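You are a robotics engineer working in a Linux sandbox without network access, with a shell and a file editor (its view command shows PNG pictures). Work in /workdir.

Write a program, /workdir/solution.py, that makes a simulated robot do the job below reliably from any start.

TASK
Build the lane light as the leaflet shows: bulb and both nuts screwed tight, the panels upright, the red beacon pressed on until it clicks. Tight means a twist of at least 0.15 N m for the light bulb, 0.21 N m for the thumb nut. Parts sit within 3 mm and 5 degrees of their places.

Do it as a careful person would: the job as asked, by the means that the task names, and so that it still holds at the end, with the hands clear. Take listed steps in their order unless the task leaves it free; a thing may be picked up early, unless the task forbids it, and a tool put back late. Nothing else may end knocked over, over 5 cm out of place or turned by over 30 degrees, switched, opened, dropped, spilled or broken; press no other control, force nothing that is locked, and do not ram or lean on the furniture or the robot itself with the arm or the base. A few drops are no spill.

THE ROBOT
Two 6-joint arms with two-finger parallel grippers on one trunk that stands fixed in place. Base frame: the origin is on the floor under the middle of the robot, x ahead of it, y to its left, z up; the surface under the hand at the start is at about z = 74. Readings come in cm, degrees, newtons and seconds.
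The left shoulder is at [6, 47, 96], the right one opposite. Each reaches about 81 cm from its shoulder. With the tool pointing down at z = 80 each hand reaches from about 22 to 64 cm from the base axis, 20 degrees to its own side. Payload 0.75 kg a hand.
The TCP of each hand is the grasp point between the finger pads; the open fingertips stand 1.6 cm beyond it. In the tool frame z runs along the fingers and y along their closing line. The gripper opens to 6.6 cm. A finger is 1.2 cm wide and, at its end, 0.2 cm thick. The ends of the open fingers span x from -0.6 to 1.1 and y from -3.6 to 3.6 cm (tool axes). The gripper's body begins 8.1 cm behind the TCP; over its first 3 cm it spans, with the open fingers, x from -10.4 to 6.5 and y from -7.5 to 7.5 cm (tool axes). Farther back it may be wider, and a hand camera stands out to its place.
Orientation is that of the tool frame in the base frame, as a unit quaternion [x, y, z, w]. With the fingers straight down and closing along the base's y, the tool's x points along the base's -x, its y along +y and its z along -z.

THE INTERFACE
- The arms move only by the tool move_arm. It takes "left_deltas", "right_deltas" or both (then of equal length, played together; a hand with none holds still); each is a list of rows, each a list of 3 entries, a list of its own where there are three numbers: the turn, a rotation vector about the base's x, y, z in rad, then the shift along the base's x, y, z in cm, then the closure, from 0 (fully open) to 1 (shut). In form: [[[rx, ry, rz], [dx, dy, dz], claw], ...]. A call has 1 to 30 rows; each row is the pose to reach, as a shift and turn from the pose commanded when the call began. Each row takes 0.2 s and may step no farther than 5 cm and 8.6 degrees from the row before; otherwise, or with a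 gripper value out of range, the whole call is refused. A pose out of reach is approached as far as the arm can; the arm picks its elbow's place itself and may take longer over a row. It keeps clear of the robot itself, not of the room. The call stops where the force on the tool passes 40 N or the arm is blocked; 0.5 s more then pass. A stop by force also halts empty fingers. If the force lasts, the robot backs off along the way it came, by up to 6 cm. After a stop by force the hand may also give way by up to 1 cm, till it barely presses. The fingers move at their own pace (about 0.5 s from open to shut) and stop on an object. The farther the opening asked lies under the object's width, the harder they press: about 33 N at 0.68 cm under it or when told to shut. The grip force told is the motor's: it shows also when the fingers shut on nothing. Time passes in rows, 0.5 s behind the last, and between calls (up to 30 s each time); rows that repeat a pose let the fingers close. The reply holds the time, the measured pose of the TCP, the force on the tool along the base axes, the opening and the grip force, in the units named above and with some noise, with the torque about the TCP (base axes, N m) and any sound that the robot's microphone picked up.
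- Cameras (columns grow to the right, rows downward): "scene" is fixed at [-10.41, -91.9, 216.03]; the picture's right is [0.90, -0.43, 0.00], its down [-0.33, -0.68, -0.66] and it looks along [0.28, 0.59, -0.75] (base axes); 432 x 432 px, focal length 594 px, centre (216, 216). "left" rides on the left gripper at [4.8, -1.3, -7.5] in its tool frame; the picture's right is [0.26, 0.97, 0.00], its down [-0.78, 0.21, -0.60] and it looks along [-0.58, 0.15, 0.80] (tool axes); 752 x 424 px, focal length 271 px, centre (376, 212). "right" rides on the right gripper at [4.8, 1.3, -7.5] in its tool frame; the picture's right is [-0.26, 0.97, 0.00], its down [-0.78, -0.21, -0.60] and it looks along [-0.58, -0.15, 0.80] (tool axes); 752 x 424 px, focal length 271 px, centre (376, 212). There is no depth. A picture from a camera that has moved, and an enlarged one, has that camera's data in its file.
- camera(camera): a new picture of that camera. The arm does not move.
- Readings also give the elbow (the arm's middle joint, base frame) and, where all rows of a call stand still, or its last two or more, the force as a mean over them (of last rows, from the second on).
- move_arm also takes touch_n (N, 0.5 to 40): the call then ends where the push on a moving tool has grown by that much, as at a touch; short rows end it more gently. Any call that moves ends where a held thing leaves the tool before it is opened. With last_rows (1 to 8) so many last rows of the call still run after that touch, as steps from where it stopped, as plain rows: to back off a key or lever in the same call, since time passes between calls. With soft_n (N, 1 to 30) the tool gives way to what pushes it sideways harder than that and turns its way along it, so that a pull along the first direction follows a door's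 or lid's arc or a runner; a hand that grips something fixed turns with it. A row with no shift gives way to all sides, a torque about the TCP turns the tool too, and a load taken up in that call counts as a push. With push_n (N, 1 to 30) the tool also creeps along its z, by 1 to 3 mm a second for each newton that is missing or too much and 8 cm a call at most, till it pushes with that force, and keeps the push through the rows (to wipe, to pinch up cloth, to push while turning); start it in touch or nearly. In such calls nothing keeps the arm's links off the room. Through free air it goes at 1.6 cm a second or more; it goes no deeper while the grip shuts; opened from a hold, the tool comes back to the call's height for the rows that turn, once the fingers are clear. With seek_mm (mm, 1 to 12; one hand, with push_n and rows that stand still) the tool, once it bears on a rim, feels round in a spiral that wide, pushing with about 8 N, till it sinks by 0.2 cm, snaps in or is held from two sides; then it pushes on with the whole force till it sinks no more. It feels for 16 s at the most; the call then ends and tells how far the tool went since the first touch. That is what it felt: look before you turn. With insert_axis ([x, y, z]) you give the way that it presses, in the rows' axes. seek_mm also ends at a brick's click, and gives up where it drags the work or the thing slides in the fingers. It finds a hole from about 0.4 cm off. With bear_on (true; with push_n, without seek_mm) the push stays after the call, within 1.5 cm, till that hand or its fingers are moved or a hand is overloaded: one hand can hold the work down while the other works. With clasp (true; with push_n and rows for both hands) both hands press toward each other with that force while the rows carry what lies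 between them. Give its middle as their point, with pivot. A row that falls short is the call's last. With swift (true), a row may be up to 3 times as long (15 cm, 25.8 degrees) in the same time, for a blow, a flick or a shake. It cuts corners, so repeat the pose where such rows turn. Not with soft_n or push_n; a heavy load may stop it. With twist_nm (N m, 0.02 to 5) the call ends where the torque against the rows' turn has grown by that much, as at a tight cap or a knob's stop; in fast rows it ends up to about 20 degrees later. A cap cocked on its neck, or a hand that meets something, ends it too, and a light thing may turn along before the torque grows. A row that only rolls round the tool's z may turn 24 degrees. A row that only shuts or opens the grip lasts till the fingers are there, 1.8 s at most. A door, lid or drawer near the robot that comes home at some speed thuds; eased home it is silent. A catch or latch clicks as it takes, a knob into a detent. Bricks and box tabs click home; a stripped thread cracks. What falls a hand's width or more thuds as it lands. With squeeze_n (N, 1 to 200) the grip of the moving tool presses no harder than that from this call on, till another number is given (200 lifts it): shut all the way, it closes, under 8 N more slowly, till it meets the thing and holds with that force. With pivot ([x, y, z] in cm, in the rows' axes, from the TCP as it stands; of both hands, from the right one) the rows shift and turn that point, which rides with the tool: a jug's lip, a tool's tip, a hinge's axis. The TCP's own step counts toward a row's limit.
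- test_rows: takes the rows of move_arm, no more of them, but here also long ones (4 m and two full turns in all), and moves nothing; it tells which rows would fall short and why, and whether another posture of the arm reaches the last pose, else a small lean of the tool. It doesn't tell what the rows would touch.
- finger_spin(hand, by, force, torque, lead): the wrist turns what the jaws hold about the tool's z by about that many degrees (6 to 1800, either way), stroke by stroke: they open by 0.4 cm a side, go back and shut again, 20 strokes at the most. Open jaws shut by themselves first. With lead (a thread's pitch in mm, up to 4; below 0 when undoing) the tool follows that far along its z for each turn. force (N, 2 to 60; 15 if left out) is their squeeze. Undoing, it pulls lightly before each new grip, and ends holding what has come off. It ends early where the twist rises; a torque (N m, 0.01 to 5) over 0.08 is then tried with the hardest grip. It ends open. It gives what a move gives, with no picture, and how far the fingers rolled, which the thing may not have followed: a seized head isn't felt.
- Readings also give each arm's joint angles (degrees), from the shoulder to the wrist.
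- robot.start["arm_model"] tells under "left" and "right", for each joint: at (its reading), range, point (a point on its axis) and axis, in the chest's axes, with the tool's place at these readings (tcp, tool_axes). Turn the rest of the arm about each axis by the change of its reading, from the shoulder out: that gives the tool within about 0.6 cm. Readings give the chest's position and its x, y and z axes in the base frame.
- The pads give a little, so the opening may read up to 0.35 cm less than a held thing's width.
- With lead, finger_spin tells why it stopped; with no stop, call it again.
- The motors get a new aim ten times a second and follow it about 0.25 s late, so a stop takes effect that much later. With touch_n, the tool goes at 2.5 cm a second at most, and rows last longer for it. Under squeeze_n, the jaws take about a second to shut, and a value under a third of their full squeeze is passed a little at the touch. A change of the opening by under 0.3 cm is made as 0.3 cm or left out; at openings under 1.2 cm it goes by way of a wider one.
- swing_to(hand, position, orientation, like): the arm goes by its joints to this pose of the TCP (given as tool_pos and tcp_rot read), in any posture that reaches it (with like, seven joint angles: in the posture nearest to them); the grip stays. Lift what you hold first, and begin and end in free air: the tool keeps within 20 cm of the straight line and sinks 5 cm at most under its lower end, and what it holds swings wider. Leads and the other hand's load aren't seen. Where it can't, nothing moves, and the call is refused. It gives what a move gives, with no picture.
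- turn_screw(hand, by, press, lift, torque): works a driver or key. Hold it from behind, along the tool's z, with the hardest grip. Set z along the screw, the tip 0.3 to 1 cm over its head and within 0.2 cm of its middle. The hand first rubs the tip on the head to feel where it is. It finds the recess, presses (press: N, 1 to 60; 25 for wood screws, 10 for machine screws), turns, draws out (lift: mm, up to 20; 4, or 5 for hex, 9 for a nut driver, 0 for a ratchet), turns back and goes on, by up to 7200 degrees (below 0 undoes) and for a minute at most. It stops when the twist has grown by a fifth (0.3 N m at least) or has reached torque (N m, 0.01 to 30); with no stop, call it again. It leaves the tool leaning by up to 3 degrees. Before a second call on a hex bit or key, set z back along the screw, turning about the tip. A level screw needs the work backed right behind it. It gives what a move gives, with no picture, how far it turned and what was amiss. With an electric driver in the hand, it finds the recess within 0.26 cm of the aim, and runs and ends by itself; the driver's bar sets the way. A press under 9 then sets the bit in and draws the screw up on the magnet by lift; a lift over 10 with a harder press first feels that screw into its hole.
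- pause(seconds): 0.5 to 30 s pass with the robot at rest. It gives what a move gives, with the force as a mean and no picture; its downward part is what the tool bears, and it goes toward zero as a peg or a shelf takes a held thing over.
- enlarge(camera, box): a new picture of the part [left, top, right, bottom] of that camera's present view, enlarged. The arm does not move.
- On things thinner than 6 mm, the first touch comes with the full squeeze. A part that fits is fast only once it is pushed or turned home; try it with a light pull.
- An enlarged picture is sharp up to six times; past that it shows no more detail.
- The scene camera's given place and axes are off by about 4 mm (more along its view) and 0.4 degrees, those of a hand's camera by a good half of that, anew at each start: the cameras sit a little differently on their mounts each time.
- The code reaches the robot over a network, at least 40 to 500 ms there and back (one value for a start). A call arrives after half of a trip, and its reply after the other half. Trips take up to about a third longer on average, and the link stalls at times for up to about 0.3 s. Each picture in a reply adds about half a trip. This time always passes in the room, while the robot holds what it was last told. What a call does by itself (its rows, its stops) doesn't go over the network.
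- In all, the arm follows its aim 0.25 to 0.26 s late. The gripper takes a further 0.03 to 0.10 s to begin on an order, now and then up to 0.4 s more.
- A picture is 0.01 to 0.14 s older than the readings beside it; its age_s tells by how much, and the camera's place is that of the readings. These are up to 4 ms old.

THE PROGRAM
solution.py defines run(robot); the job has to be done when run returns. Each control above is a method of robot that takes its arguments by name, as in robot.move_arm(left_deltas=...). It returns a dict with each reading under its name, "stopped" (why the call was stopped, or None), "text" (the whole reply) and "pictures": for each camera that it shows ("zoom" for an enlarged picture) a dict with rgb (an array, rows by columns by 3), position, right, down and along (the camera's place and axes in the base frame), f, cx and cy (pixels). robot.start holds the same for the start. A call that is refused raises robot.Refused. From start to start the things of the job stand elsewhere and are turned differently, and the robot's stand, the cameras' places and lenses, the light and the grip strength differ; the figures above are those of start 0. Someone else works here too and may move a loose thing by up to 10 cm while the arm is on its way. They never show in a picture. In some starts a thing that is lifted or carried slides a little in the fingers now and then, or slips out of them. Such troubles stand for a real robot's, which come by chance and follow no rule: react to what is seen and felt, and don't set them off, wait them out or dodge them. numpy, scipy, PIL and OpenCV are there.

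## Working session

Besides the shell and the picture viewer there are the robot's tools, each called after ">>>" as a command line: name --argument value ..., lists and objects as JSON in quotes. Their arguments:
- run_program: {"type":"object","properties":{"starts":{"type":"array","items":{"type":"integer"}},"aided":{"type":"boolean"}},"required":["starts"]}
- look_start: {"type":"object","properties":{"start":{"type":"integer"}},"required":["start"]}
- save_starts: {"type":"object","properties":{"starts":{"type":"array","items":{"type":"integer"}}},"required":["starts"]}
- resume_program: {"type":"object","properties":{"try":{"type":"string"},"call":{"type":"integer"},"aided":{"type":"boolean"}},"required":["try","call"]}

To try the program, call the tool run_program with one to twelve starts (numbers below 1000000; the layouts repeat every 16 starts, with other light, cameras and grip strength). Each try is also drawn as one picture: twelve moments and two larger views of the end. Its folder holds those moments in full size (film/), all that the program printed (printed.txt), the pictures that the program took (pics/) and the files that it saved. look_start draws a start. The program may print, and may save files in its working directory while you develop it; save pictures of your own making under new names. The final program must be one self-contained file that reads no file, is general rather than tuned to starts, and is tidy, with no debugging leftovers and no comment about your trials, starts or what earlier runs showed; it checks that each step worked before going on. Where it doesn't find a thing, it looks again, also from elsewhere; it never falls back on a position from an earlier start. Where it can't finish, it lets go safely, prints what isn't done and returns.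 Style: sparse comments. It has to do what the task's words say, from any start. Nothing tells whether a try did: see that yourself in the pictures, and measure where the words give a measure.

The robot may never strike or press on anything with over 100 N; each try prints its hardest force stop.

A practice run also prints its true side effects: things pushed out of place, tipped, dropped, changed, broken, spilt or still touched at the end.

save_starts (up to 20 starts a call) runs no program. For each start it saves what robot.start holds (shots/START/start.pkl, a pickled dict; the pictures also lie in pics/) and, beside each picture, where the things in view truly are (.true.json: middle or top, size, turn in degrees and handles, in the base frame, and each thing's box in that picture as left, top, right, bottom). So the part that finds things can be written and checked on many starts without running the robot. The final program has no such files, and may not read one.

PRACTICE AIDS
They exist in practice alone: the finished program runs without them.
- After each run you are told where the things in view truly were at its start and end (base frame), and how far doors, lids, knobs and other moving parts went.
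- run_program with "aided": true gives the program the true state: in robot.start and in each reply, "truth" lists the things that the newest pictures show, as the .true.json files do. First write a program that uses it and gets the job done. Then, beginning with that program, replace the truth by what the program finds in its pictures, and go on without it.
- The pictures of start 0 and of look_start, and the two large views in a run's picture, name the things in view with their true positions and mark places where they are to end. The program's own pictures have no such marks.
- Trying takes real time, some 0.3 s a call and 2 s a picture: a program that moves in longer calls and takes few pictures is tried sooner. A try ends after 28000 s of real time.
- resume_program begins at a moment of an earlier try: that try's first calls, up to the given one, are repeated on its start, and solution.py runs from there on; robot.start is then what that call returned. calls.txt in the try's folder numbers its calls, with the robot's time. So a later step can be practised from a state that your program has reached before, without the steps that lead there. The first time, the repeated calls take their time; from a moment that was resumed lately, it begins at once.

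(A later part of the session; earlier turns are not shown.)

```bash
cd /workdir && cat src/a_geom.py src/b_shape.py src/c_parts.py
```

```text
import copy
import functools
import itertools

import cv2
import numpy as np
from scipy.spatial import ConvexHull
from scipy.spatial.transform import Rotation

TABLE = 74.0
UP = np.array([0.0, 0.0, 1.0])
DOWN = np.diag([-1.0, 1.0, -1.0])
rad, deg, norm = np.radians, np.degrees, np.linalg.norm


# ---------------------------------------------------------------- geometry

def unit(v):
    v = np.asarray(v, float)
    return v / np.maximum(norm(v, axis=-1, keepdims=True), 1e-12)


def rot(v):
    return cv2.Rodrigues(np.asarray(v, float).reshape(3))[0]


def rotvec(R):
    return Rotation.from_matrix(R).as_rotvec()


def rot_x(degrees):
    return rot([rad(degrees), 0, 0])


def rot_y(degrees):
    return rot([0, rad(degrees), 0])


def rot_z(degrees):
    return rot([0, 0, rad(degrees)])


def pose(p=(0, 0, 0), R=None):
    T = np.eye(4)
    T[:3, 3] = p
    if R is not None:
        T[:3, :3] = R
    return T


def flat(x, y, yaw=0.0, z=TABLE):
    return pose((x, y, z), rot_z(yaw))


def inv(T):
    return pose(-T[:3, :3].T @ T[:3, 3], T[:3, :3].T)


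def apply(T, P):
    return np.asarray(P, float) @ T[:3, :3].T + T[:3, 3]


def shifted(T, d):
    return pose(T[:3, 3] + d, T[:3, :3])


def raised(T, h):
    return shifted(T, UP * h)


def turned(T, v, about):
    R = rot(v)
    return pose(about + R @ (T[:3, 3] - about), R @ T[:3, :3])


def nudged(T, x):
    return pose(T[:3, 3] + x[:3], rot(x[3:6]) @ T[:3, :3])


def between(A, B):
    """Shift and turn, in the outer axes, that take pose A to pose B."""
    return np.r_[B[:3, 3] - A[:3, 3], rotvec(B[:3, :3] @ A[:3, :3].T)]


def yaw_of(T):
    return deg(np.arctan2(T[1, 0] - T[0, 1], T[0, 0] + T[1, 1]))


def lean_of(T):
    return deg(np.arccos(np.clip(T[2, 2], -1, 1)))


def wrap(a, period=360.0):
    return (a + period / 2) % period - period / 2


def skew(v):
    return np.array([[0, -v[2], v[1]], [v[2], 0, -v[0]], [-v[1], v[0], 0]])


def lever(d):
    """Carries a small shift and turn over to a point that lies d farther on."""
    return np.block([[np.eye(3), -skew(d)], [np.zeros((3, 3)), np.eye(3)]])


def twice(R):
    return np.kron(np.eye(2), R)


def spread(shift, turn):
    """Covariance of a pose from standard deviations in cm and degrees."""
    return np.diag(np.r_[np.ones(3) * shift, np.ones(3) * rad(turn)] ** 2)
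from a_geom import *


# ---------------------------------------------------------------- shapes

NOTHING, BLUE, GREEN, RED, BRASS, WOOD, WHITE, METAL, DARK, FINGER, GLARE = range(11)


class Shape:
    """A part made of boxes, turned profiles, balls and convex hulls, in its own frame."""

    def __init__(self, boxes=(), turned=(), balls=(), hulls=(), vague=None, glossy=False, detail=99.0):
        self.lo = np.array([b[0] for b in boxes], float).reshape(-1, 3)
        self.hi = np.array([b[1] for b in boxes], float).reshape(-1, 3)
        self.box_paint = np.array([b[2] for b in boxes], int)
        self.bands = np.array([(*xy, *a[:2], *b[:2], b[2]) for xy, profile in turned
                               for a, b in zip(profile, profile[1:])], float).reshape(-1, 7)
        self.balls = balls
        self.hulls = [(ConvexHull(corners), paint) for corners, paint in hulls]
        self.vague, self.glossy, self.detail = vague, glossy, detail
        ends = list(zip(self.lo, self.hi))
        for (x, y), profile in turned:
            r, z = max(p[0] for p in profile), [p[1] for p in profile]
            ends.append(((x - r, y - r, min(z)), (x + r, y + r, max(z))))
        ends += [(np.array(c) - r, np.array(c) + r) for c, r, _ in balls]
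        ends += [(hull.min_bound, hull.max_bound) for hull, _ in self.hulls]
        ends = np.array(ends, float)
        self.middles, self.halves = ends.mean(1), (ends[:, 1] - ends[:, 0]) / 2
        self.corners = np.array(list(itertools.product(*zip(ends.min((0, 1)), ends.max((0, 1))))))
        self.middle = self.corners.mean(0)
        self.radius = norm(self.corners[0] - self.middle)

    def cast(self, eye, rays):
        """Distance to, and paint of, the first surface that each ray meets."""
        depths, paints = [np.full((len(rays), 1), 1e4)], [[NOTHING]]
        rays = np.where(np.abs(rays) < 1e-9, 1e-9, rays)
        if len(self.lo):
            a, b = (self.lo - eye) / rays[:, None], (self.hi - eye) / rays[:, None]
            near, far = np.minimum(a, b).max(2), np.maximum(a, b).min(2)
            depths.append(np.where((near < far) & (near > 0), near, np.inf))
            paints.append(self.box_paint)
        if len(self.bands):
            x, y, r0, z0, r1, z1, paint = self.bands.T
            ex, ey, (dx, dy, dz) = eye[0] - x, eye[1] - y, rays.T[:, :, None]
            level = np.abs(z1 - z0) < 1e-6
            t = (z0 - eye[2]) / dz
            ring = (np.hypot(ex + t * dx, ey + t * dy) - r0) / np.where(level, r1 - r0, 1)
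            best = np.where(level & (ring >= 0) & (ring <= 1) & (t > 0), t, np.inf)
            height = np.where(level, 1, z1 - z0)
            slope = (r1 - r0) / height
            r_eye = r0 + slope * (eye[2] - z0)
            a = dx * dx + dy * dy - (slope * dz) ** 2 + 1e-12
            b = ex * dx + ey * dy - r_eye * slope * dz
            disc = b * b - a * (ex * ex + ey * ey - r_eye ** 2)
            for sign in (-1, 1):
                t = (-b + sign * np.sqrt(np.maximum(disc, 0))) / a
                part = (eye[2] + t * dz - z0) / height
                best = np.where(~level & (disc > 0) & (part >= 0) & (part <= 1) & (t > 0) & (t < best), t, best)
            depths.append(best)
            paints.append(paint)
        for centre, radius, paint in self.balls:
            b = rays @ (np.array(centre) - eye)
            disc = b * b - norm(np.array(centre) - eye) ** 2 + radius ** 2
            depths.append(np.where((disc > 0) & (b > 0), b - np.sqrt(np.abs(disc)), np.inf)[:, None])
            paints.append([paint])
        for hull, paint in self.hulls:
            rate = rays @ hull.equations[:, :3].T + 1e-12
            t = -(hull.equations @ np.r_[eye, 1]) / rate
            near, far = np.where(rate < 0, t, -np.inf).max(1), np.where(rate > 0, t, np.inf).min(1)
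            depths.append(np.where((near < far) & (near > 0), near, np.inf)[:, None])
            paints.append([paint])
        depths = np.hstack(depths)
        depth, paint = depths.min(1), np.concatenate(paints).astype(int)[depths.argmin(1)]
        if self.glossy:
            on_face = np.abs(np.abs(eye[1] + depth * rays[:, 1]) - self.hi[0, 1]) < 1e-6
            paint[on_face & (np.abs(rays[:, 1]) < 0.25)] = GLARE
        return depth, paint

    def outline(self, eye, step):
        """Points and tangents of all edges and contours, `step` radians apart as seen from eye."""
        points, tangents = [], []

        def line(a, b):
            n = int(np.clip(norm(unit(a - eye) - unit(b - eye)) / step, 2, 90))
            points.append(a + np.outer((np.arange(n) + 0.5) / n, b - a))
            tangents.append(np.tile(unit(b - a), (n, 1)))

        def circle(centre, radius, e1, e2):
            n = int(np.clip(6.3 * radius / norm(centre - eye) / step, 14, 120))
            angle = (np.arange(n)[:, None] + 0.3) * 2 * np.pi / n
            points.append(centre + radius * (np.cos(angle) * e1 + np.sin(angle) * e2))
            tangents.append(np.cos(angle) * e2 - np.sin(angle) * e1)

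        for ends in zip(self.lo, self.hi):
            for axis, i, j in itertools.product(range(3), (0, 1), (0, 1)):
                a = ends[0].copy()
                a[axis - 1], a[axis - 2] = ends[i][axis - 1], ends[j][axis - 2]
                b = a.copy()
                b[axis] = ends[1][axis]
                line(a, b)
        for hull, _ in self.hulls:
            facing = hull.equations @ np.r_[eye, 1] > 0
            for face, corner in zip(*np.nonzero(facing[:, None] & ~facing[hull.neighbors])):
                line(*hull.points[np.delete(hull.simplices[face], corner)])
        rims = {(x, y, r, z) for x, y, r0, z0, r1, z1, _ in self.bands for r, z in ((r0, z0), (r1, z1)) if r > 0}
        for x, y, r, z in sorted(rims):
            circle(np.array([x, y, z]), r, *np.eye(3)[:2])
        for x, y, r0, z0, r1, z1, _ in self.bands:
            if abs(z1 - z0) > 0.25:
                r_eye = r0 + (r1 - r0) * (eye[2] - z0) / (z1 - z0)
                off = np.hypot(eye[0] - x, eye[1] - y)
                for side in (-1, 1) if abs(r_eye) < off else ():
                    angle = np.arctan2(eye[1] - y, eye[0] - x) + side * np.arccos(r_eye / off)
                    c, s = np.cos(angle), np.sin(angle)
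                    line(np.array([x + r0 * c, y + r0 * s, z0]), np.array([x + r1 * c, y + r1 * s, z1]))
        for centre, radius, _ in self.balls:
            sight = np.array(centre) - eye
            k = radius ** 2 / (sight @ sight)
            e1 = unit(np.cross(sight, [0.31, 0.57, 0.76]))
            circle(centre - k * sight, radius * np.sqrt(1 - k), e1, np.cross(unit(sight), e1))
        points, tangents = np.vstack(points), np.vstack(tangents)
        keep = ~self.vague(points) if self.vague else slice(None)
        return points[keep], tangents[keep]


def solids(bodies):
    """Centres, axes and half sizes of the boxes round (shape, pose) pairs."""
    return (np.vstack([apply(T, shape.middles) for shape, T in bodies]),
            np.vstack([np.tile(T[:3, :3].T, (len(shape.middles), 1, 1)) for shape, T in bodies]),
            np.vstack([shape.halves for shape, T in bodies]))


def clearance(a, b, enough=4.0):
    """Least gap between two sets of boxes, by their separating axes."""
    offset = b[0] - a[0][:, None]
    outside = np.maximum(np.abs(np.einsum("mkx,nmx->nmk", b[1], offset)) - b[2], 0)
    i, j = np.nonzero(norm(outside, axis=2) < norm(a[2], axis=1)[:, None] + enough)
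    if not len(i):
        return enough
    axes = np.hstack([a[1][i], b[1][j], np.cross(a[1][i][:, :, None], b[1][j][:, None]).reshape(-1, 9, 3)])
    gaps = np.abs(np.einsum("pkx,px->pk", axes, offset[i, j]))
    for boxes, k in ((a, i), (b, j)):
        gaps -= (np.abs(axes @ boxes[1][k].transpose(0, 2, 1)) * boxes[2][k][:, None]).sum(2)
    length = norm(axes, axis=2)
    return min(enough, np.where(length > 1e-3, gaps / (length + 1e-9), -1e3).max(1).min())
from b_shape import *


# ---------------------------------------------------------------- the kit and the robot

PLATE, POST_TOP, STUD_TOP, SOCKET_TOP = 3.0, 11.0, 12.65, 2.45
ROOF_TOP, KNOB_TOP = POST_TOP + 0.6, POST_TOP + 2.4
PANEL_HEIGHT = 10.9
STUDS = [(-5.5, 8.5), (5.5, -8.5)]
SLOTS = [pose((0, y, 0.5), rot_x(2.7)) for y in (-6.75, -2.25, 2.25, 6.75)]
GLOBE = 5.55
APRON = 22.0  # of table in front of the lamp's middle
JAWS = 6.6
TIP = np.array([0.35, 0.0, 1.63])


def slab(half_x, half_y, bottom, top, paint, x=0.0, y=0.0):
    return (x - half_x, y - half_y, bottom), (x + half_x, y + half_y, top), paint


def chamfered(P):
    on_top = (P[:, 2] > POST_TOP - 0.3) & (P[:, 2] < POST_TOP + 0.01)
    return on_top & (np.abs(P[:, 0]) < 6) & (np.abs(P[:, 1]) < 9) | (P[:, 2] < -0.55)


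class Kind:
    """A sort of part: its shape, its look, how it rests on the table and where it is gripped."""

    def __init__(self, name, shape, paint, period, patch=(0, 0, 0, 0), rest=pose(), width=0.0, grip=0.0, depth=0.0, steepest=66):
        self.name, self.shape, self.paint, self.period, self.rest = name, shape, paint, period, rest
        self.anchor, self.size = np.array(patch[:3], float), patch[3]
        self.width, self.grip, self.depth, self.steepest = width, grip, depth, steepest

    def resting(self, x, y, yaw):
        return flat(x, y, yaw) @ self.rest

    def settled(self, T):
        """The resting pose that is nearest to T."""
        return self.resting(*T[:2, 3], yaw_of(T) if self.rest[2, 2] > 0.9 else deg(np.arctan2(T[1, 2], T[0, 2])))


class Panel(Kind):
    """A panel with the same print, given by its strokes, on both faces. `tint` is the colour of either the print or its ground."""

    def __init__(self, name, half, paint, tint, strokes):
        shape = Shape([slab(half, 0.2, 0, PANEL_HEIGHT, paint)], glossy=True)
        super().__init__(name, shape, paint, 180, width=0.4, grip=PANEL_HEIGHT - 1.3, depth=1.0)
        ink = np.vstack([np.linspace(a, b, int(norm(np.subtract(a, b)) / 0.5) + 2)[1:] for s in strokes for a, b in zip(s, s[1:])])
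        ground = np.array(list(itertools.product(np.linspace(0.3 - half, half - 0.3, 8), np.linspace(0.3, PANEL_HEIGHT - 0.3, 8))))
        ground = ground[norm(ground[:, None] - ink, axis=2).min(1) > 0.9]
        self.tint, self.face = tint, np.insert(np.vstack([ink, ground]), 1, -0.2, axis=1)
        self.inked = np.arange(len(self.face)) < len(ink)


def ring(x, z, r):
    return [(x + r * np.cos(a), z + r * np.sin(a)) for a in np.linspace(0, 2 * np.pi, 14)]


LAMP = Kind("base", Shape(
    [slab(6.2, 9.2, -0.8, 0, BLUE), slab(3.8, 12.5, -PLATE, 0.4 - PLATE, METAL)] +
    [slab(1.0, 1.0, 0, POST_TOP, BLUE, x, y) for x in (-5.2, 5.2) for y in (-8.2, 8.2)],
    [((0, 0), [(1.97, 0), (1.97, SOCKET_TOP, WHITE), (1.345, SOCKET_TOP, WHITE), (1.345, 0.4, DARK), (0, 0.4, DARK)])] +
    [(xy, [(0.3, POST_TOP), (0.3, STUD_TOP - 0.1, METAL), (0.2, STUD_TOP, METAL), (0, STUD_TOP, METAL)]) for xy in STUDS],
    vague=chamfered), BLUE, 180, (0, 0, 1, 8), pose(UP * PLATE))
ROOF = Kind("roof", Shape(
    [slab(6.7, 9.7, 0, 0.6, BLUE)],
    [((0, 0), [(1.785, 0.6), (1.785, 2.2, WHITE), (1.585, 2.4, WHITE), (0, 2.4, WHITE)])] +
    [(xy, [(0.395, 0.605), (0, 0.605, DARK)]) for xy in STUDS]), BLUE, 180, (0, 0, 0.5, 7.5), width=3.55, grip=1.65, depth=0.65)
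BULB = Kind("bulb", Shape(
    turned=[((0, 0), [(0, -GLOBE), (0.85, -GLOBE, METAL), (1.29, -5.09, METAL), (1.29, -3.3, METAL), (1.31, -3.29, WHITE),
                      (1.425, -2.35, WHITE), (1.875, -1.25, WHITE)])],
    balls=[((0, 0, 0), 2.25, WHITE)]), WHITE, 0, (0, 0, 0, 2.25), pose(UP * 2.25, rot_y(79)), width=4.5, depth=0.8)
NUT = Kind("thumb nut", Shape(
    turned=[((0, 0), [(0.32, 0.4), (1.38, 0.4, BRASS), (1.38, 1.5, BRASS), (0.32, 1.5, BRASS), (0.32, 0.4, DARK)])]),
    BRASS, 0, (0, 0, 1, 1.3), width=2.75, grip=1.05, depth=0.55, steepest=42)
BEACON = Kind("beacon", Shape(
    turned=[((0, 0), [(2.4, 0), (2.4, 3.05, RED), (2.08, 4.08, RED), (1.4, 4.6, RED), (0, 4.9, RED)])], detail=8),
    RED, 0, (0, 0, 2.3, 2.4), width=4.8, grip=1.9, depth=0.9)
HOLDER = Kind("bulb holder", Shape(
    [slab(3, 3, 0, 0.3, WOOD)],
    [((0, 0), [(2.4, 0.3), (2.4, 1.98, WOOD), (1.4, 1.98, WOOD), (1.4, 0.31, DARK), (0, 0.31, DARK)])]), WOOD, 90, (0, 0, 0.8, 3))
SIDE = Panel("side panel", 4.65, GREEN, GREEN, [
    ring(-2.3, 5.6, 0.76), [(-1.05, 4.7), (-1.05, 6.4), (-0.4, 6.35), (-0.1, 5.95), (-0.4, 5.5), (-0.8, 5.45)],
    [(1.3, 6.4), (0.42, 6.4), (0.42, 4.85), (1.25, 4.85)], [(0.42, 5.65), (1.15, 5.65)], [(1.8, 4.7), (1.8, 6.4), (3, 4.85), (3, 6.4)]])
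NUMBER = Panel("number panel", 7.65, WHITE, BLUE, [ring(0, 6.95, 1.95), [(1.85, 6), (1.7, 4.9), (1.3, 3.2), (0.3, 2.2), (-1.2, 1.9)]])
PANELS = [SIDE, SIDE, NUMBER, NUMBER]
LEAFLET = Kind("leaflet", Shape([slab(0.2, 21, 0, 33, NOTHING, x=0.2)]), WHITE, 360, rest=pose(R=rot_y(20)))
RACK = Kind("panel rack", Shape([slab(6, 8.75, 0, 2, METAL)]), GREEN, 360)
FULL_RACK = Kind("panel rack", Shape(
    [slab(6, 8.75, 0, 2, METAL)], hulls=[(apply(T, kind.shape.corners), kind.paint) for kind, T in zip(PANELS, SLOTS)]),
    GREEN, 360, (0, -4.8, 6.7, 4.5))

HAND = Shape([((-2.7, -7.6, -10.1), (2.5, 7.6, -7.6), FINGER), ((-4.2, -2.2, -13.5), (1.8, 2.2, -10), FINGER),
              ((-11.2, -3, -13.6), (-4.2, 3, -9.6), FINGER), ((2.5, -2.4, -9.3), (6.4, 2.4, -6.7), FINGER)])
WRIST = Shape([((-3.8, -2.9, -22), (1.9, 2.9, -13.3), FINGER)])
UPPER_ARM, FOREARM = Shape([slab(4, 3.8, -3, 33, FINGER)]), Shape([slab(3.4, 2.9, -3, 31.8, FINGER)])


def finger_boxes(gap):
    steps = [(1.63, 0.9, -0.35, 1.0, 0.45), (0.9, -0.3, -0.8, 1.25, 1.0), (-0.3, -2, -1.4, 1.6, 1.8), (-2, -8.1, -2.2, 2.8, 2.6)]
    return Shape([((x0, min(ys), z0), (x1, max(ys), z1), FINGER) for z1, z0, x0, x1, thick in steps
                  for ys in ((gap / 2, gap / 2 + thick), (-gap / 2, -gap / 2 - thick))])


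def finger_hulls(gap, paint=FINGER, grow=0.0):
    inner, outer = 0.53 - grow / 2, 2.56 + grow
    tip = [(x, y, TIP[2] + grow) for x in (0.87 + grow, -0.13 - grow) for y in (-grow / 2, 0.16 + grow)]
    tip += [(x, y, -3.7) for x in (1.91 + grow, -2.05 - grow) for y in (inner, outer)]
    knuckle = [(x + grow * np.sign(x), y, z) for y in (inner, outer)
               for x, z in ((1.85, -3.6), (2.5, -4.8), (2.8, -5.4), (2.4, -8), (-2.2, -8), (-1.6, -3.6))]
    return Shape(hulls=[((np.array(c) + [0, gap / 2, 0]) * [1, side, 1], paint) for c in (tip, knuckle) for side in (-1, 1)],
                 vague=lambda P: P[:, 2] < -2.2)


def within(across, height, lean, yaw):
    return np.r_[across, across, height, rad([lean, lean, yaw])]


class Thread:
    """How a part is screwed on: its pitch in cm, the fingers' squeeze in N, and the twist in N m at which it is tight."""

    def __init__(self, pitch, squeeze, twist):
        self.pitch, self.squeeze, self.twist = pitch, squeeze, twist


class Seat:
    """A place for a part on a target (or on the table). The part enters `mouth` above its home, and rests `rest` above it."""

    def __init__(self, target, home, mouth=0.0, rest=0.0, tip=((0, 0, 0),), tolerance=within(0.3, 0.3, 2, 3)):
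        self.target, self.home, self.mouth, self.rest = target, home, mouth, rest
        self.tip, self.tolerance = np.array(tip, float), tolerance

    def at(self, height=0.0):
        return raised(self.target.pose @ self.home if self.target else self.home, height)

    def holds(self, thing):
        return thing.parent is self.target and norm((thing.T - self.home)[:3, 3] * [1, 1, 0.2]) < 1

    def bears(self, thing, rest):
        """Whether a part stands upright in this seat, no higher than `rest`."""
        T = inv(self.home) @ thing.T
        return self.holds(thing) and norm(T[:2, 3]) < 0.45 and T[2, 3] < rest + 0.25 and lean_of(T) < 5

    def early(self, rest):
        """The same seat, for a part that is let go higher up and slides home."""
        return Seat(self.target, self.home, self.mouth, rest, self.tip, self.tolerance)


def slot(kind, target, home, mouth):
    half = kind.shape.halves[0, 0]
    return Seat(target, home, mouth, 0, [(-half, 0, 0), (half, 0, 0)], within(0.1, 0.3, 1, 0.6))
```

```bash
cd /workdir && cat src/d_vision.py src/e_kin.py src/f_belief.py
```

```text
from c_parts import *


# ---------------------------------------------------------------- pictures

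GAMMA = 2.2
BLEED = 0.28
HUES = {BLUE: 0, GREEN: 1, RED: 2, BRASS: 3, WOOD: 3, DARK: 4}


def hues(rgb):
    """How blue, green, red, yellow and dark each white-balanced colour is."""
    r, g, b = np.moveaxis(rgb, -1, 0)
    return np.stack([(b - np.maximum(r, 0.8 * g)) / (b + r + 14), (g - np.maximum(r, 0.9 * b)) / (g + r + 14),
                     (r - np.maximum(g, b)) / (r + g + 14), (0.5 * (r + g) - b) / (0.5 * (r + g) + b + 14),
                     -0.6 * np.log(r + g + b + 30)], -1)


def painted(rgb, paint):
    blue, green, red, yellow, dark = np.moveaxis(hues(rgb), -1, 0)
    return {BLUE: blue > 0.2, GREEN: green > 0.1, RED: (red > 0.25) & (rgb[..., 1] < 1.5 * rgb[..., 2] + 10),
            BRASS: (yellow > 0.24) & (red < 0.2), WOOD: (yellow > 0.12) & (yellow < 0.4) & (red > 0.05) & (red < 0.25),
            WHITE: (np.ptp(rgb, axis=-1) < 0.25 * rgb.mean(-1)) & (rgb.mean(-1) > 60)}[paint]


def balance(rgb):
    """Channel gains that make the table a neutral grey."""
    pixels = rgb[::3, ::3].reshape(-1, 3).astype(float) + 1
    light = pixels.mean(1)
    plain = (np.ptp(pixels, axis=1) < 0.3 * light) & (light > 0.55 * np.percentile(light, 90))
    grey = np.median(pixels[plain] if plain.sum() > 50 else pixels, axis=0)
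    return grey.mean() / grey


class Picture:
    def __init__(self, data, gains):
        rgb = data["rgb"] * gains
        rgb *= 140 / (np.percentile(rgb[::3, ::3].max(2), 80) + 1)
        self.linear = cv2.GaussianBlur((rgb / 128).astype(np.float32) ** GAMMA, (0, 0), 0.7)
        self.f, self.centre = float(data["f"]), np.array([data["cx"], data["cy"]], float)
        self.size = np.array(self.linear.shape[1::-1])
        axes = np.array([data["right"], data["down"], data["along"]], float).T
        self.told = pose(data["position"], Rotation.from_matrix(axes).as_matrix())

    def shrunk(self, k):
        small, k = copy.copy(self), int(max(1, k))
        small.f, small.centre, small.size = self.f / k, self.centre / k, self.size // k
        small.linear = cv2.resize(self.linear[:small.size[1] * k, :small.size[0] * k], small.size.tolist(),
                                  interpolation=cv2.INTER_AREA)
        return small

    def pixel(self, P):
        return self.centre + self.f * P[..., :2] / np.maximum(P[..., 2:], 0.1)

    def ray(self, uv):
        xy = (np.asarray(uv, float) - self.centre) / self.f
        return unit(np.concatenate([xy, np.ones_like(xy[..., :1])], -1))

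    def within(self, uv, margin=0):
        return ((uv > margin) & (uv < self.size - margin)).all(-1)

    def colour(self, uv):
        grid = (uv - 0.5).astype(np.float32).reshape(len(uv), -1, 2)
        linear = cv2.remap(self.linear, grid, None, cv2.INTER_LINEAR, borderMode=cv2.BORDER_REPLICATE)
        return 128 * linear.reshape(uv.shape[:-1] + (3,)) ** (1 / GAMMA)

    @property
    def rgb(self):
        return 128 * self.linear ** (1 / GAMMA)


def cast(bodies, rays):
    """First hit of camera rays among (shape, pose in the camera) pairs: distance, paint, index."""
    depth, paint, owner = np.full(len(rays), 1e4), np.full(len(rays), NOTHING), np.full(len(rays), -1)
    for n, (shape, T) in enumerate(bodies):
        middle = apply(T, shape.middle)
        near = np.nonzero(middle @ middle - np.maximum(rays @ middle, 0) ** 2 < shape.radius ** 2)[0]
        if len(near):
            d, p = shape.cast(inv(T)[:3, 3], rays[near] @ T[:3, :3])
            first = d < depth[near]
            depth[near[first]], paint[near[first]], owner[near[first]] = d[first], p[first], n
    return depth, paint, owner


class Edges:
    """The edges of one part that a picture should show, with the paints on their two sides."""

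    def __init__(self, picture, shape, T, others=(), spacing=5.0, clear=3.0):
        self.picture = picture
        points, tangents = shape.outline(inv(T)[:3, 3], spacing / picture.f)
        P = apply(T, points)
        uv = picture.pixel(P)
        along = picture.pixel(apply(T, points + 0.01 * tangents)) - uv
        keep = picture.within(uv, 4) & (P[:, 2] > 2) & (norm(along, axis=1) > 0.0012 * picture.f / norm(P, axis=1))
        points, P, uv, normal = points[keep], P[keep], uv[keep], unit(along[keep])[:, ::-1] * [1, -1]
        bodies = [(shape, T), *others]
        sides = np.array([-clear, -0.3, 0.3, clear])
        probes = picture.ray(uv + sides[:, None, None] * normal).reshape(-1, 3)
        depth, paint, owner = (a.reshape(4, -1) for a in cast(bodies, probes))
        far = norm(P, axis=1)
        own = ((owner[1:3] == 0) & (depth[1:3] < far + 1.5)).any(0)
        faint = (paint[1] == paint[2]) & (paint[0] == paint[3]) & (owner[1] != owner[2]) & (np.abs(depth[1] - depth[2]) > 1.5)
        keep = own & ((paint[1] != paint[2]) & (paint[0] != paint[3]) | faint) & (paint != FINGER).all(0)
        keep &= (cast(bodies, unit(P))[0] > far - 0.25) & ((owner[1:3] == 0) & (paint[1:3] != GLARE)).any(0)
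        self.points, self.normal, self.paints, self.faint = points[keep], normal[keep], paint[1:3, keep].T, faint[keep]
        self.wanted = np.zeros((len(self.points), 5))
        for paint, channel in HUES.items():
            self.wanted[:, channel] += 1.0 * (self.paints[:, 1] == paint) - (self.paints[:, 0] == paint)
        self.tinted = np.abs(self.wanted).sum(1) > 0

    def strength(self, uv, offsets):
        """How well the picture shows each edge (0 to 1) when it is moved by these pixel offsets."""
        at = uv[:, None] + offsets
        a, b = (self.picture.colour(at + s * self.normal[:, None]) for s in (-2.5, 2.5))
        tint = np.einsum("nok,nk->no", hues(b) - hues(a), self.wanted) / 0.35
        light = np.abs(np.log((b.sum(-1) + 30) / (a.sum(-1) + 30))) / 0.2
        return np.where(self.tinted[:, None], np.clip(tint, 0, 1), 0.6 * np.clip(light, 0, 1)) * self.picture.within(at)

    def search(self, T, reach):
        """The three likeliest places of each edge along its normal, and their weights."""
        self.uv = self.picture.pixel(apply(T, self.points))
        steps = np.arange(-int(reach) - 4, int(reach) + 5.0)
        profile = self.picture.colour(self.uv[:, None] + steps[:, None] * self.normal[:, None])
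        linear = (profile / 128) ** GAMMA
        slope = norm(linear[:, 2:] - linear[:, :-2], axis=2)
        left, mid, right = slope[:, 1:-3], slope[:, 2:-2], slope[:, 3:-1]
        tint = hues(profile)
        tint = np.einsum("nok,nk->no", tint[:, 6:] + tint[:, 5:-1] - tint[:, :-6] - tint[:, 1:-5], self.wanted) / 2
        light = norm(profile[:, 4:-2] - profile[:, 2:-4], axis=2) / (norm(profile[:, 3:-3], axis=2) + 25)
        score = np.where(self.tinted[:, None], np.clip((tint - 0.1) / 0.25, 0, 1) * np.clip(light / 0.06, 0, 1),
                         0.7 * np.clip((light - 0.022) / 0.06, 0, 1))
        score = score * (mid >= left) * (mid > right) * (1 + 0.05 * light)
        offset = steps[3:-3] + np.clip(0.5 * (left - right) / np.minimum(left + right - 2 * mid, -1e-6), -0.5, 0.5)
        offset -= BLEED * self.wanted[:, :4].sum(1, keepdims=True)
        best = np.argsort(-score, axis=1)[:, :3]
        self.found, self.score = np.take_along_axis(offset, best, 1), np.take_along_axis(score, best, 1)

    def misfit(self, T, scale):
        """Residuals in pixels, robust weights, and the Jacobian for a nudge of T."""
        P = apply(T, self.points)
        error = ((self.picture.pixel(P) - self.uv) * self.normal).sum(1)[:, None] - self.found
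        weight = self.score / (1 + (error / scale) ** 2) ** 2
        pick = np.arange(len(P)), weight.argmax(1)
        grad = np.c_[self.normal, -(self.normal * P[:, :2]).sum(1) / P[:, 2]] * self.picture.f / P[:, 2:]
        return error[pick], weight[pick], np.c_[grad, np.cross(P - T[:3, 3], grad)]


class Fit:
    def __init__(self, T, info=np.zeros((6, 6)), count=0, shown=0, surprise=0.0):
        self.T, self.info, self.count, self.shown, self.surprise = T, info, count, shown, surprise
        self.share, self.merit = count / max(shown, 1), count - 0.5 * shown - 0.3 * surprise
        self.good = self.share > 0.6 and count >= 14 and surprise < 40


def fit(picture, shape, T, mean, prior, others, reaches):
    """Pose of a part in the camera, starting from T; `prior` is the information matrix about `mean`."""
    for reach in reaches:
        edges = Edges(picture, shape, T, others, spacing=7.0 if reach > 5 else 5.0)
        if len(edges.points) < 5:
            return Fit(T)
        edges.search(T, reach)
        for shrink in (0.7, 0.55, 0.45, 0.4, 0.4):
            error, weight, J = edges.misfit(T, reach * shrink)
            weight = weight / (0.6 * reach) ** 2
            info = (J.T * weight) @ J
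            T = nudged(T, -np.linalg.solve(info + prior, (J.T * weight) @ error + prior @ between(mean, T)))
    good, offset = (np.abs(error) < 1.3) & (weight > 0.01), between(mean, T)
    return Fit(T, info, int(good.sum()), int((good | ~edges.faint).sum()), offset @ prior @ offset)


def slide(picture, shape, T, others, reach, tries=3):
    """Scores and pixel offsets, of up to `reach`, at which the part's edges match best."""
    edges = Edges(picture, shape, T, others, spacing=8.0)
    if len(edges.points) < 6:
        return []
    grid = np.arange(-(reach // 2), reach // 2 + 1) * 2.0
    offsets = np.stack(np.meshgrid(grid, grid), -1).reshape(-1, 2)
    score, found = edges.strength(picture.pixel(apply(T, edges.points)), offsets).mean(0), []
    for _ in range(tries):
        if score.max() > 0:
            found.append((score.max(), offsets[score.argmax()]))
            score[norm(offsets - found[-1][1], axis=1) < 5] = -1
    return found


def locate(picture, shape, T, S, others):
    """The best fit of a part that is expected at T with covariance S, from several beginnings."""
    middle, prior = apply(T, shape.middle), np.linalg.inv(S)
    far = norm(middle)
    picture = picture.shrunk(picture.f / far / shape.detail)
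    across = np.eye(3) - np.outer(middle, middle) / far ** 2
    doubt = max(np.trace(across @ (L @ S @ L.T)[:3, :3]) for L in map(lever, shape.corners @ T[:3, :3].T)) ** 0.5
    reach, starts = 2.5 * doubt * picture.f / far, [T]
    if reach > 7:
        small = picture.shrunk(min(reach / 14, picture.f * shape.radius / far / 30))
        uv = small.pixel(middle)
        for _, offset in slide(small, shape, T, others, min(reach * small.f / picture.f, 50)):
            starts.append(turned(T, np.cross(small.ray(uv), small.ray(uv + offset)), np.zeros(3)))
        starts = [fit(small, shape, start, T, prior, others, (9, 5)).T for start in starts]
    best = max((fit(picture, shape, start, T, prior, others, (6, 4, 2.5)) for start in starts), key=lambda f: f.merit)
    rng = np.random.default_rng(0)
    for _ in range(10):
        if not 0.3 < best.share < 0.93:
            break
        jolt = np.linalg.cholesky(np.linalg.inv(prior / 2 + best.info / (5 * best.count))) @ rng.normal(size=6)
        best = max(best, fit(picture, shape, nudged(best.T, jolt), T, prior, others, (10, 6, 4, 2.5)), key=lambda f: f.merit)
    return best


def coated(picture, kind, T, others):
    """The share of a part's visible surface that has its paint; all of it where little is visible."""
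    shape = kind.shape
    rays = unit(apply(T, shape.middle) + shape.radius * np.random.default_rng(0).uniform(-1, 1, (1500, 3)))
    _, paint, owner = cast([(shape, T), *others], rays)
    uv = picture.pixel(rays[(owner == 0) & (paint == kind.paint)])
    uv, whole = uv[picture.within(uv)], (cast([(shape, T)], rays)[1] == kind.paint).sum()
    return painted(picture.colour(uv), kind.paint).mean() if len(uv) > 0.3 * whole else 1.0
from d_vision import *


# ---------------------------------------------------------------- kinematics

JOINTS = [0, 1, 3, 4, 5, 6]
LONGEST = 59.9


class Chain:
    """Forward and inverse kinematics of one arm, with angles in degrees."""

    def __init__(self, model, chest):
        at = np.array(model["at"])[JOINTS]
        self.limits = np.array(model["range"])[JOINTS]
        self.axes = unit(np.array(model["axis"])[JOINTS])
        self.points = np.array(model["point"])[JOINTS] + chest
        self.tool = pose(np.array(model["tcp"]) + chest, Rotation.from_matrix(np.array(model["tool_axes"]).T).as_matrix())
        self.tool, self.axes, self.points = self.frames(-at)
        self.axes = np.round(self.axes)
        self.tool[:3, :3] = np.round(self.tool[:3, :3])
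        self.shoulder = self.points[1]
        self.points[:, 1] = self.tool[1, 3] = self.shoulder[1]
        self.points[0, 0] = self.shoulder[0]
        self.points[[3, 5], 0] = self.tool[0, 3] = self.points[4, 0]
        self.upper, self.fore = (self.points[b] - self.points[a] for a, b in ((1, 2), (2, 4)))
        self.hand = norm(self.tool[:3, 3] - self.points[4])

    def frames(self, q):
        """The tool's pose, and each joint's axis and a point on it."""
        R, p, axes, points = np.eye(3), np.zeros(3), [], []
        for axis, point, angle in zip(self.axes, self.points, rad(q)):
            axes.append(R @ axis)
            points.append(R @ point + p)
            R = R @ rot(axis * angle)
            p = points[-1] - R @ point
        return pose(p, R) @ self.tool, np.array(axes), np.array(points)

    def forward(self, q):
        return self.frames(q)[0]

    def jacobian(self, q, point):
        _, axes, points = self.frames(q)
        return rad(np.hstack([np.cross(axes, point - points), axes]).T)

    def weight(self, q):
        """Gravity's torque on each joint, in N m."""
        T, axes, points = self.frames(q)
        masses = [(points[[1, 2]].mean(0), 0.8, 2), (points[[2, 4]].mean(0), 0.75, 4),
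                  (0.55 * points[4] + 0.45 * T[:3, 3] - 0.8 * T[:3, 0], 0.85, 6)]
        return sum(-0.0981 * kg * np.cross(axes, p - points)[:, 2] * (np.arange(6) < n) for p, kg, n in masses)

    def solve(self, T):
        """Elbow-up joint angles for one tool pose or a stack of them, and the degrees left to the nearest limit."""
        wrist = T[..., :3, 3] - self.hand * T[..., :3, 2] - self.shoulder
        d, a, b = norm(wrist, axis=-1), norm(self.upper), norm(self.fore)
        heading = np.arctan2(wrist[..., 1], wrist[..., 0])
        rise = np.arcsin(wrist[..., 2] / d) + np.arccos(np.clip((a * a + d * d - b * b) / (2 * a * d), -1, 1))
        bend = np.pi - np.arccos(np.clip((a * a + b * b - d * d) / (2 * a * b), -1, 1))
        shoulder = np.arctan2(self.upper[2], self.upper[0]) - rise
        pitch = np.arctan2(self.fore[2], self.fore[0]) - (rise - bend)
        R = Rotation.from_euler("ZY", np.stack([heading, pitch], -1).reshape(-1, 2)).inv().as_matrix()
        R = R.reshape(T[..., :3, :3].shape) @ T[..., :3, :3]
        s = self.axes[0, 2]
        q = deg(np.stack([s * heading, shoulder, pitch - shoulder, s * np.arctan2(R[..., 1, 2], R[..., 0, 2]),
                          np.arccos(np.clip(R[..., 2, 2], -1, 1)), s * np.arctan2(R[..., 2, 1], -R[..., 2, 0])], -1))
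        room = np.minimum(q - self.limits[:, 0], self.limits[:, 1] - q).min(-1) - 4
        return q, np.minimum.reduce([room, q[..., 4] - 15, 8 * (LONGEST - d), 3 * (d - 22)])

    def links(self, q):
        T, axes, points = self.frames(q)
        bodies = [(HAND, T), (WRIST, turned(T, -rad(q[5]) * axes[5], points[5]))]
        for shape, a, b in ((UPPER_ARM, 1, 2), (FOREARM, 2, 4)):
            z = unit(points[b] - points[a])
            bodies.append((shape, pose(points[a], np.array([np.cross(axes[1], z), axes[1], z]).T)))
        return bodies
from e_kin import *


# ---------------------------------------------------------------- belief

class Belief:
    """An extended Kalman filter over the errors of all poses, cameras and joint readings."""

    def __init__(self):
        self.P, self.members = np.zeros((0, 0)), []

    def enrol(self, member, covariance):
        n = len(self.P)
        self.P = np.pad(self.P, (0, len(covariance)))
        self.P[n:, n:] = covariance
        self.members.append(member)
        return slice(n, len(self.P))

    def update(self, J, S, offset, info):
        PJ = self.P @ J.T
        step = PJ @ np.linalg.solve(S, offset)
        self.P -= PJ @ np.linalg.solve(np.eye(6) + info @ S, info) @ PJ.T
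        self.P = (self.P + self.P.T) / 2
        for member in self.members:
            member.absorb(step[member.slot])


class Body:
    """An uncertain pose, in the base frame or in that of a parent."""

    def __init__(self, belief, parent=None, T=pose(), covariance=np.zeros((6, 6))):
        self.belief, self.parent, self.T = belief, parent, T
        self.slot = belief.enrol(self, covariance)

    def absorb(self, step):
        self.T = nudged(self.T, step)

    def put(self, parent, T, covariance):
        self.parent, self.T, P = parent, T, self.belief.P
        P[self.slot] = 0
        P[:, self.slot] = 0
        P[self.slot, self.slot] = covariance

    def loosen(self, covariance):
        self.belief.P[self.slot, self.slot] += covariance

    @property
    def pose(self):
        return self.parent.pose @ self.T if self.parent else self.T

    def jacobian(self):
        above = self.parent.pose if self.parent else pose()
        J = np.zeros((6, len(self.belief.P)))
        J[:, self.slot] = twice(above[:3, :3])
        return J + lever(above[:3, :3] @ self.T[:3, 3]) @ self.parent.jacobian() if self.parent else J


def relative(a, b):
    """Pose of b in the frame of a, and its Jacobian for the filter."""
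    A, B = a.pose, b.pose
    return inv(A) @ B, twice(A[:3, :3].T) @ (b.jacobian() - lever(B[:3, 3] - A[:3, 3]) @ a.jacobian())


def on_table(shift, yaw):
    return spread([shift, shift, 0.02], [0.15, 0.15, yaw])


class Thing(Body):
    def __init__(self, belief, kind):
        super().__init__(belief)
        self.kind, self.known, self.threaded, self.fitted = kind, False, False, False

    def absorb(self, step):
        spin = self.T[:3, 2] * (self.T[:3, 2] @ step[3:]) * (self.kind.period == 0)
        super().absorb(step - np.r_[0, 0, 0, spin])

    def lay(self, T, shift=0.5, yaw=5.0):
        self.put(None, T, on_table(shift, yaw))
        self.known = True

    @property
    def carried(self):
        return getattr(self.parent, "held", None) is self

    def give(self, amount):
        """The covariance of the ways in which it can have moved, where it is."""
        if self.parent is None:
            return on_table(0.3 * amount, 2.5 * amount)
        if not self.carried:
            return spread(0.1 * amount, amount)
        covariance, arm = spread(np.array([0.15, 0.02, 0.15]) * amount, np.array([0.4, 2.5, 0.4]) * amount), self.T[:3, 3] - TIP + UP * self.kind.depth
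        covariance[3:, 3:] += np.outer(self.T[:3, 2], self.T[:3, 2]) * rad(1.5 * amount * (self.kind not in PANELS)) ** 2
        return lever(arm) @ covariance @ lever(arm).T


class Eye(Body):
    def __init__(self, belief, name, data, arm=None):
        self.name, self.arm, self.gains = name, arm, balance(data["rgb"])
        self.plain = Picture(data, self.gains)
        self.mount = inv(arm.pose) @ self.plain.told if arm else self.plain.told
        super().__init__(belief, arm, self.mount, spread(0.22, 0.22) if arm else spread(0.6, 0.4))
```

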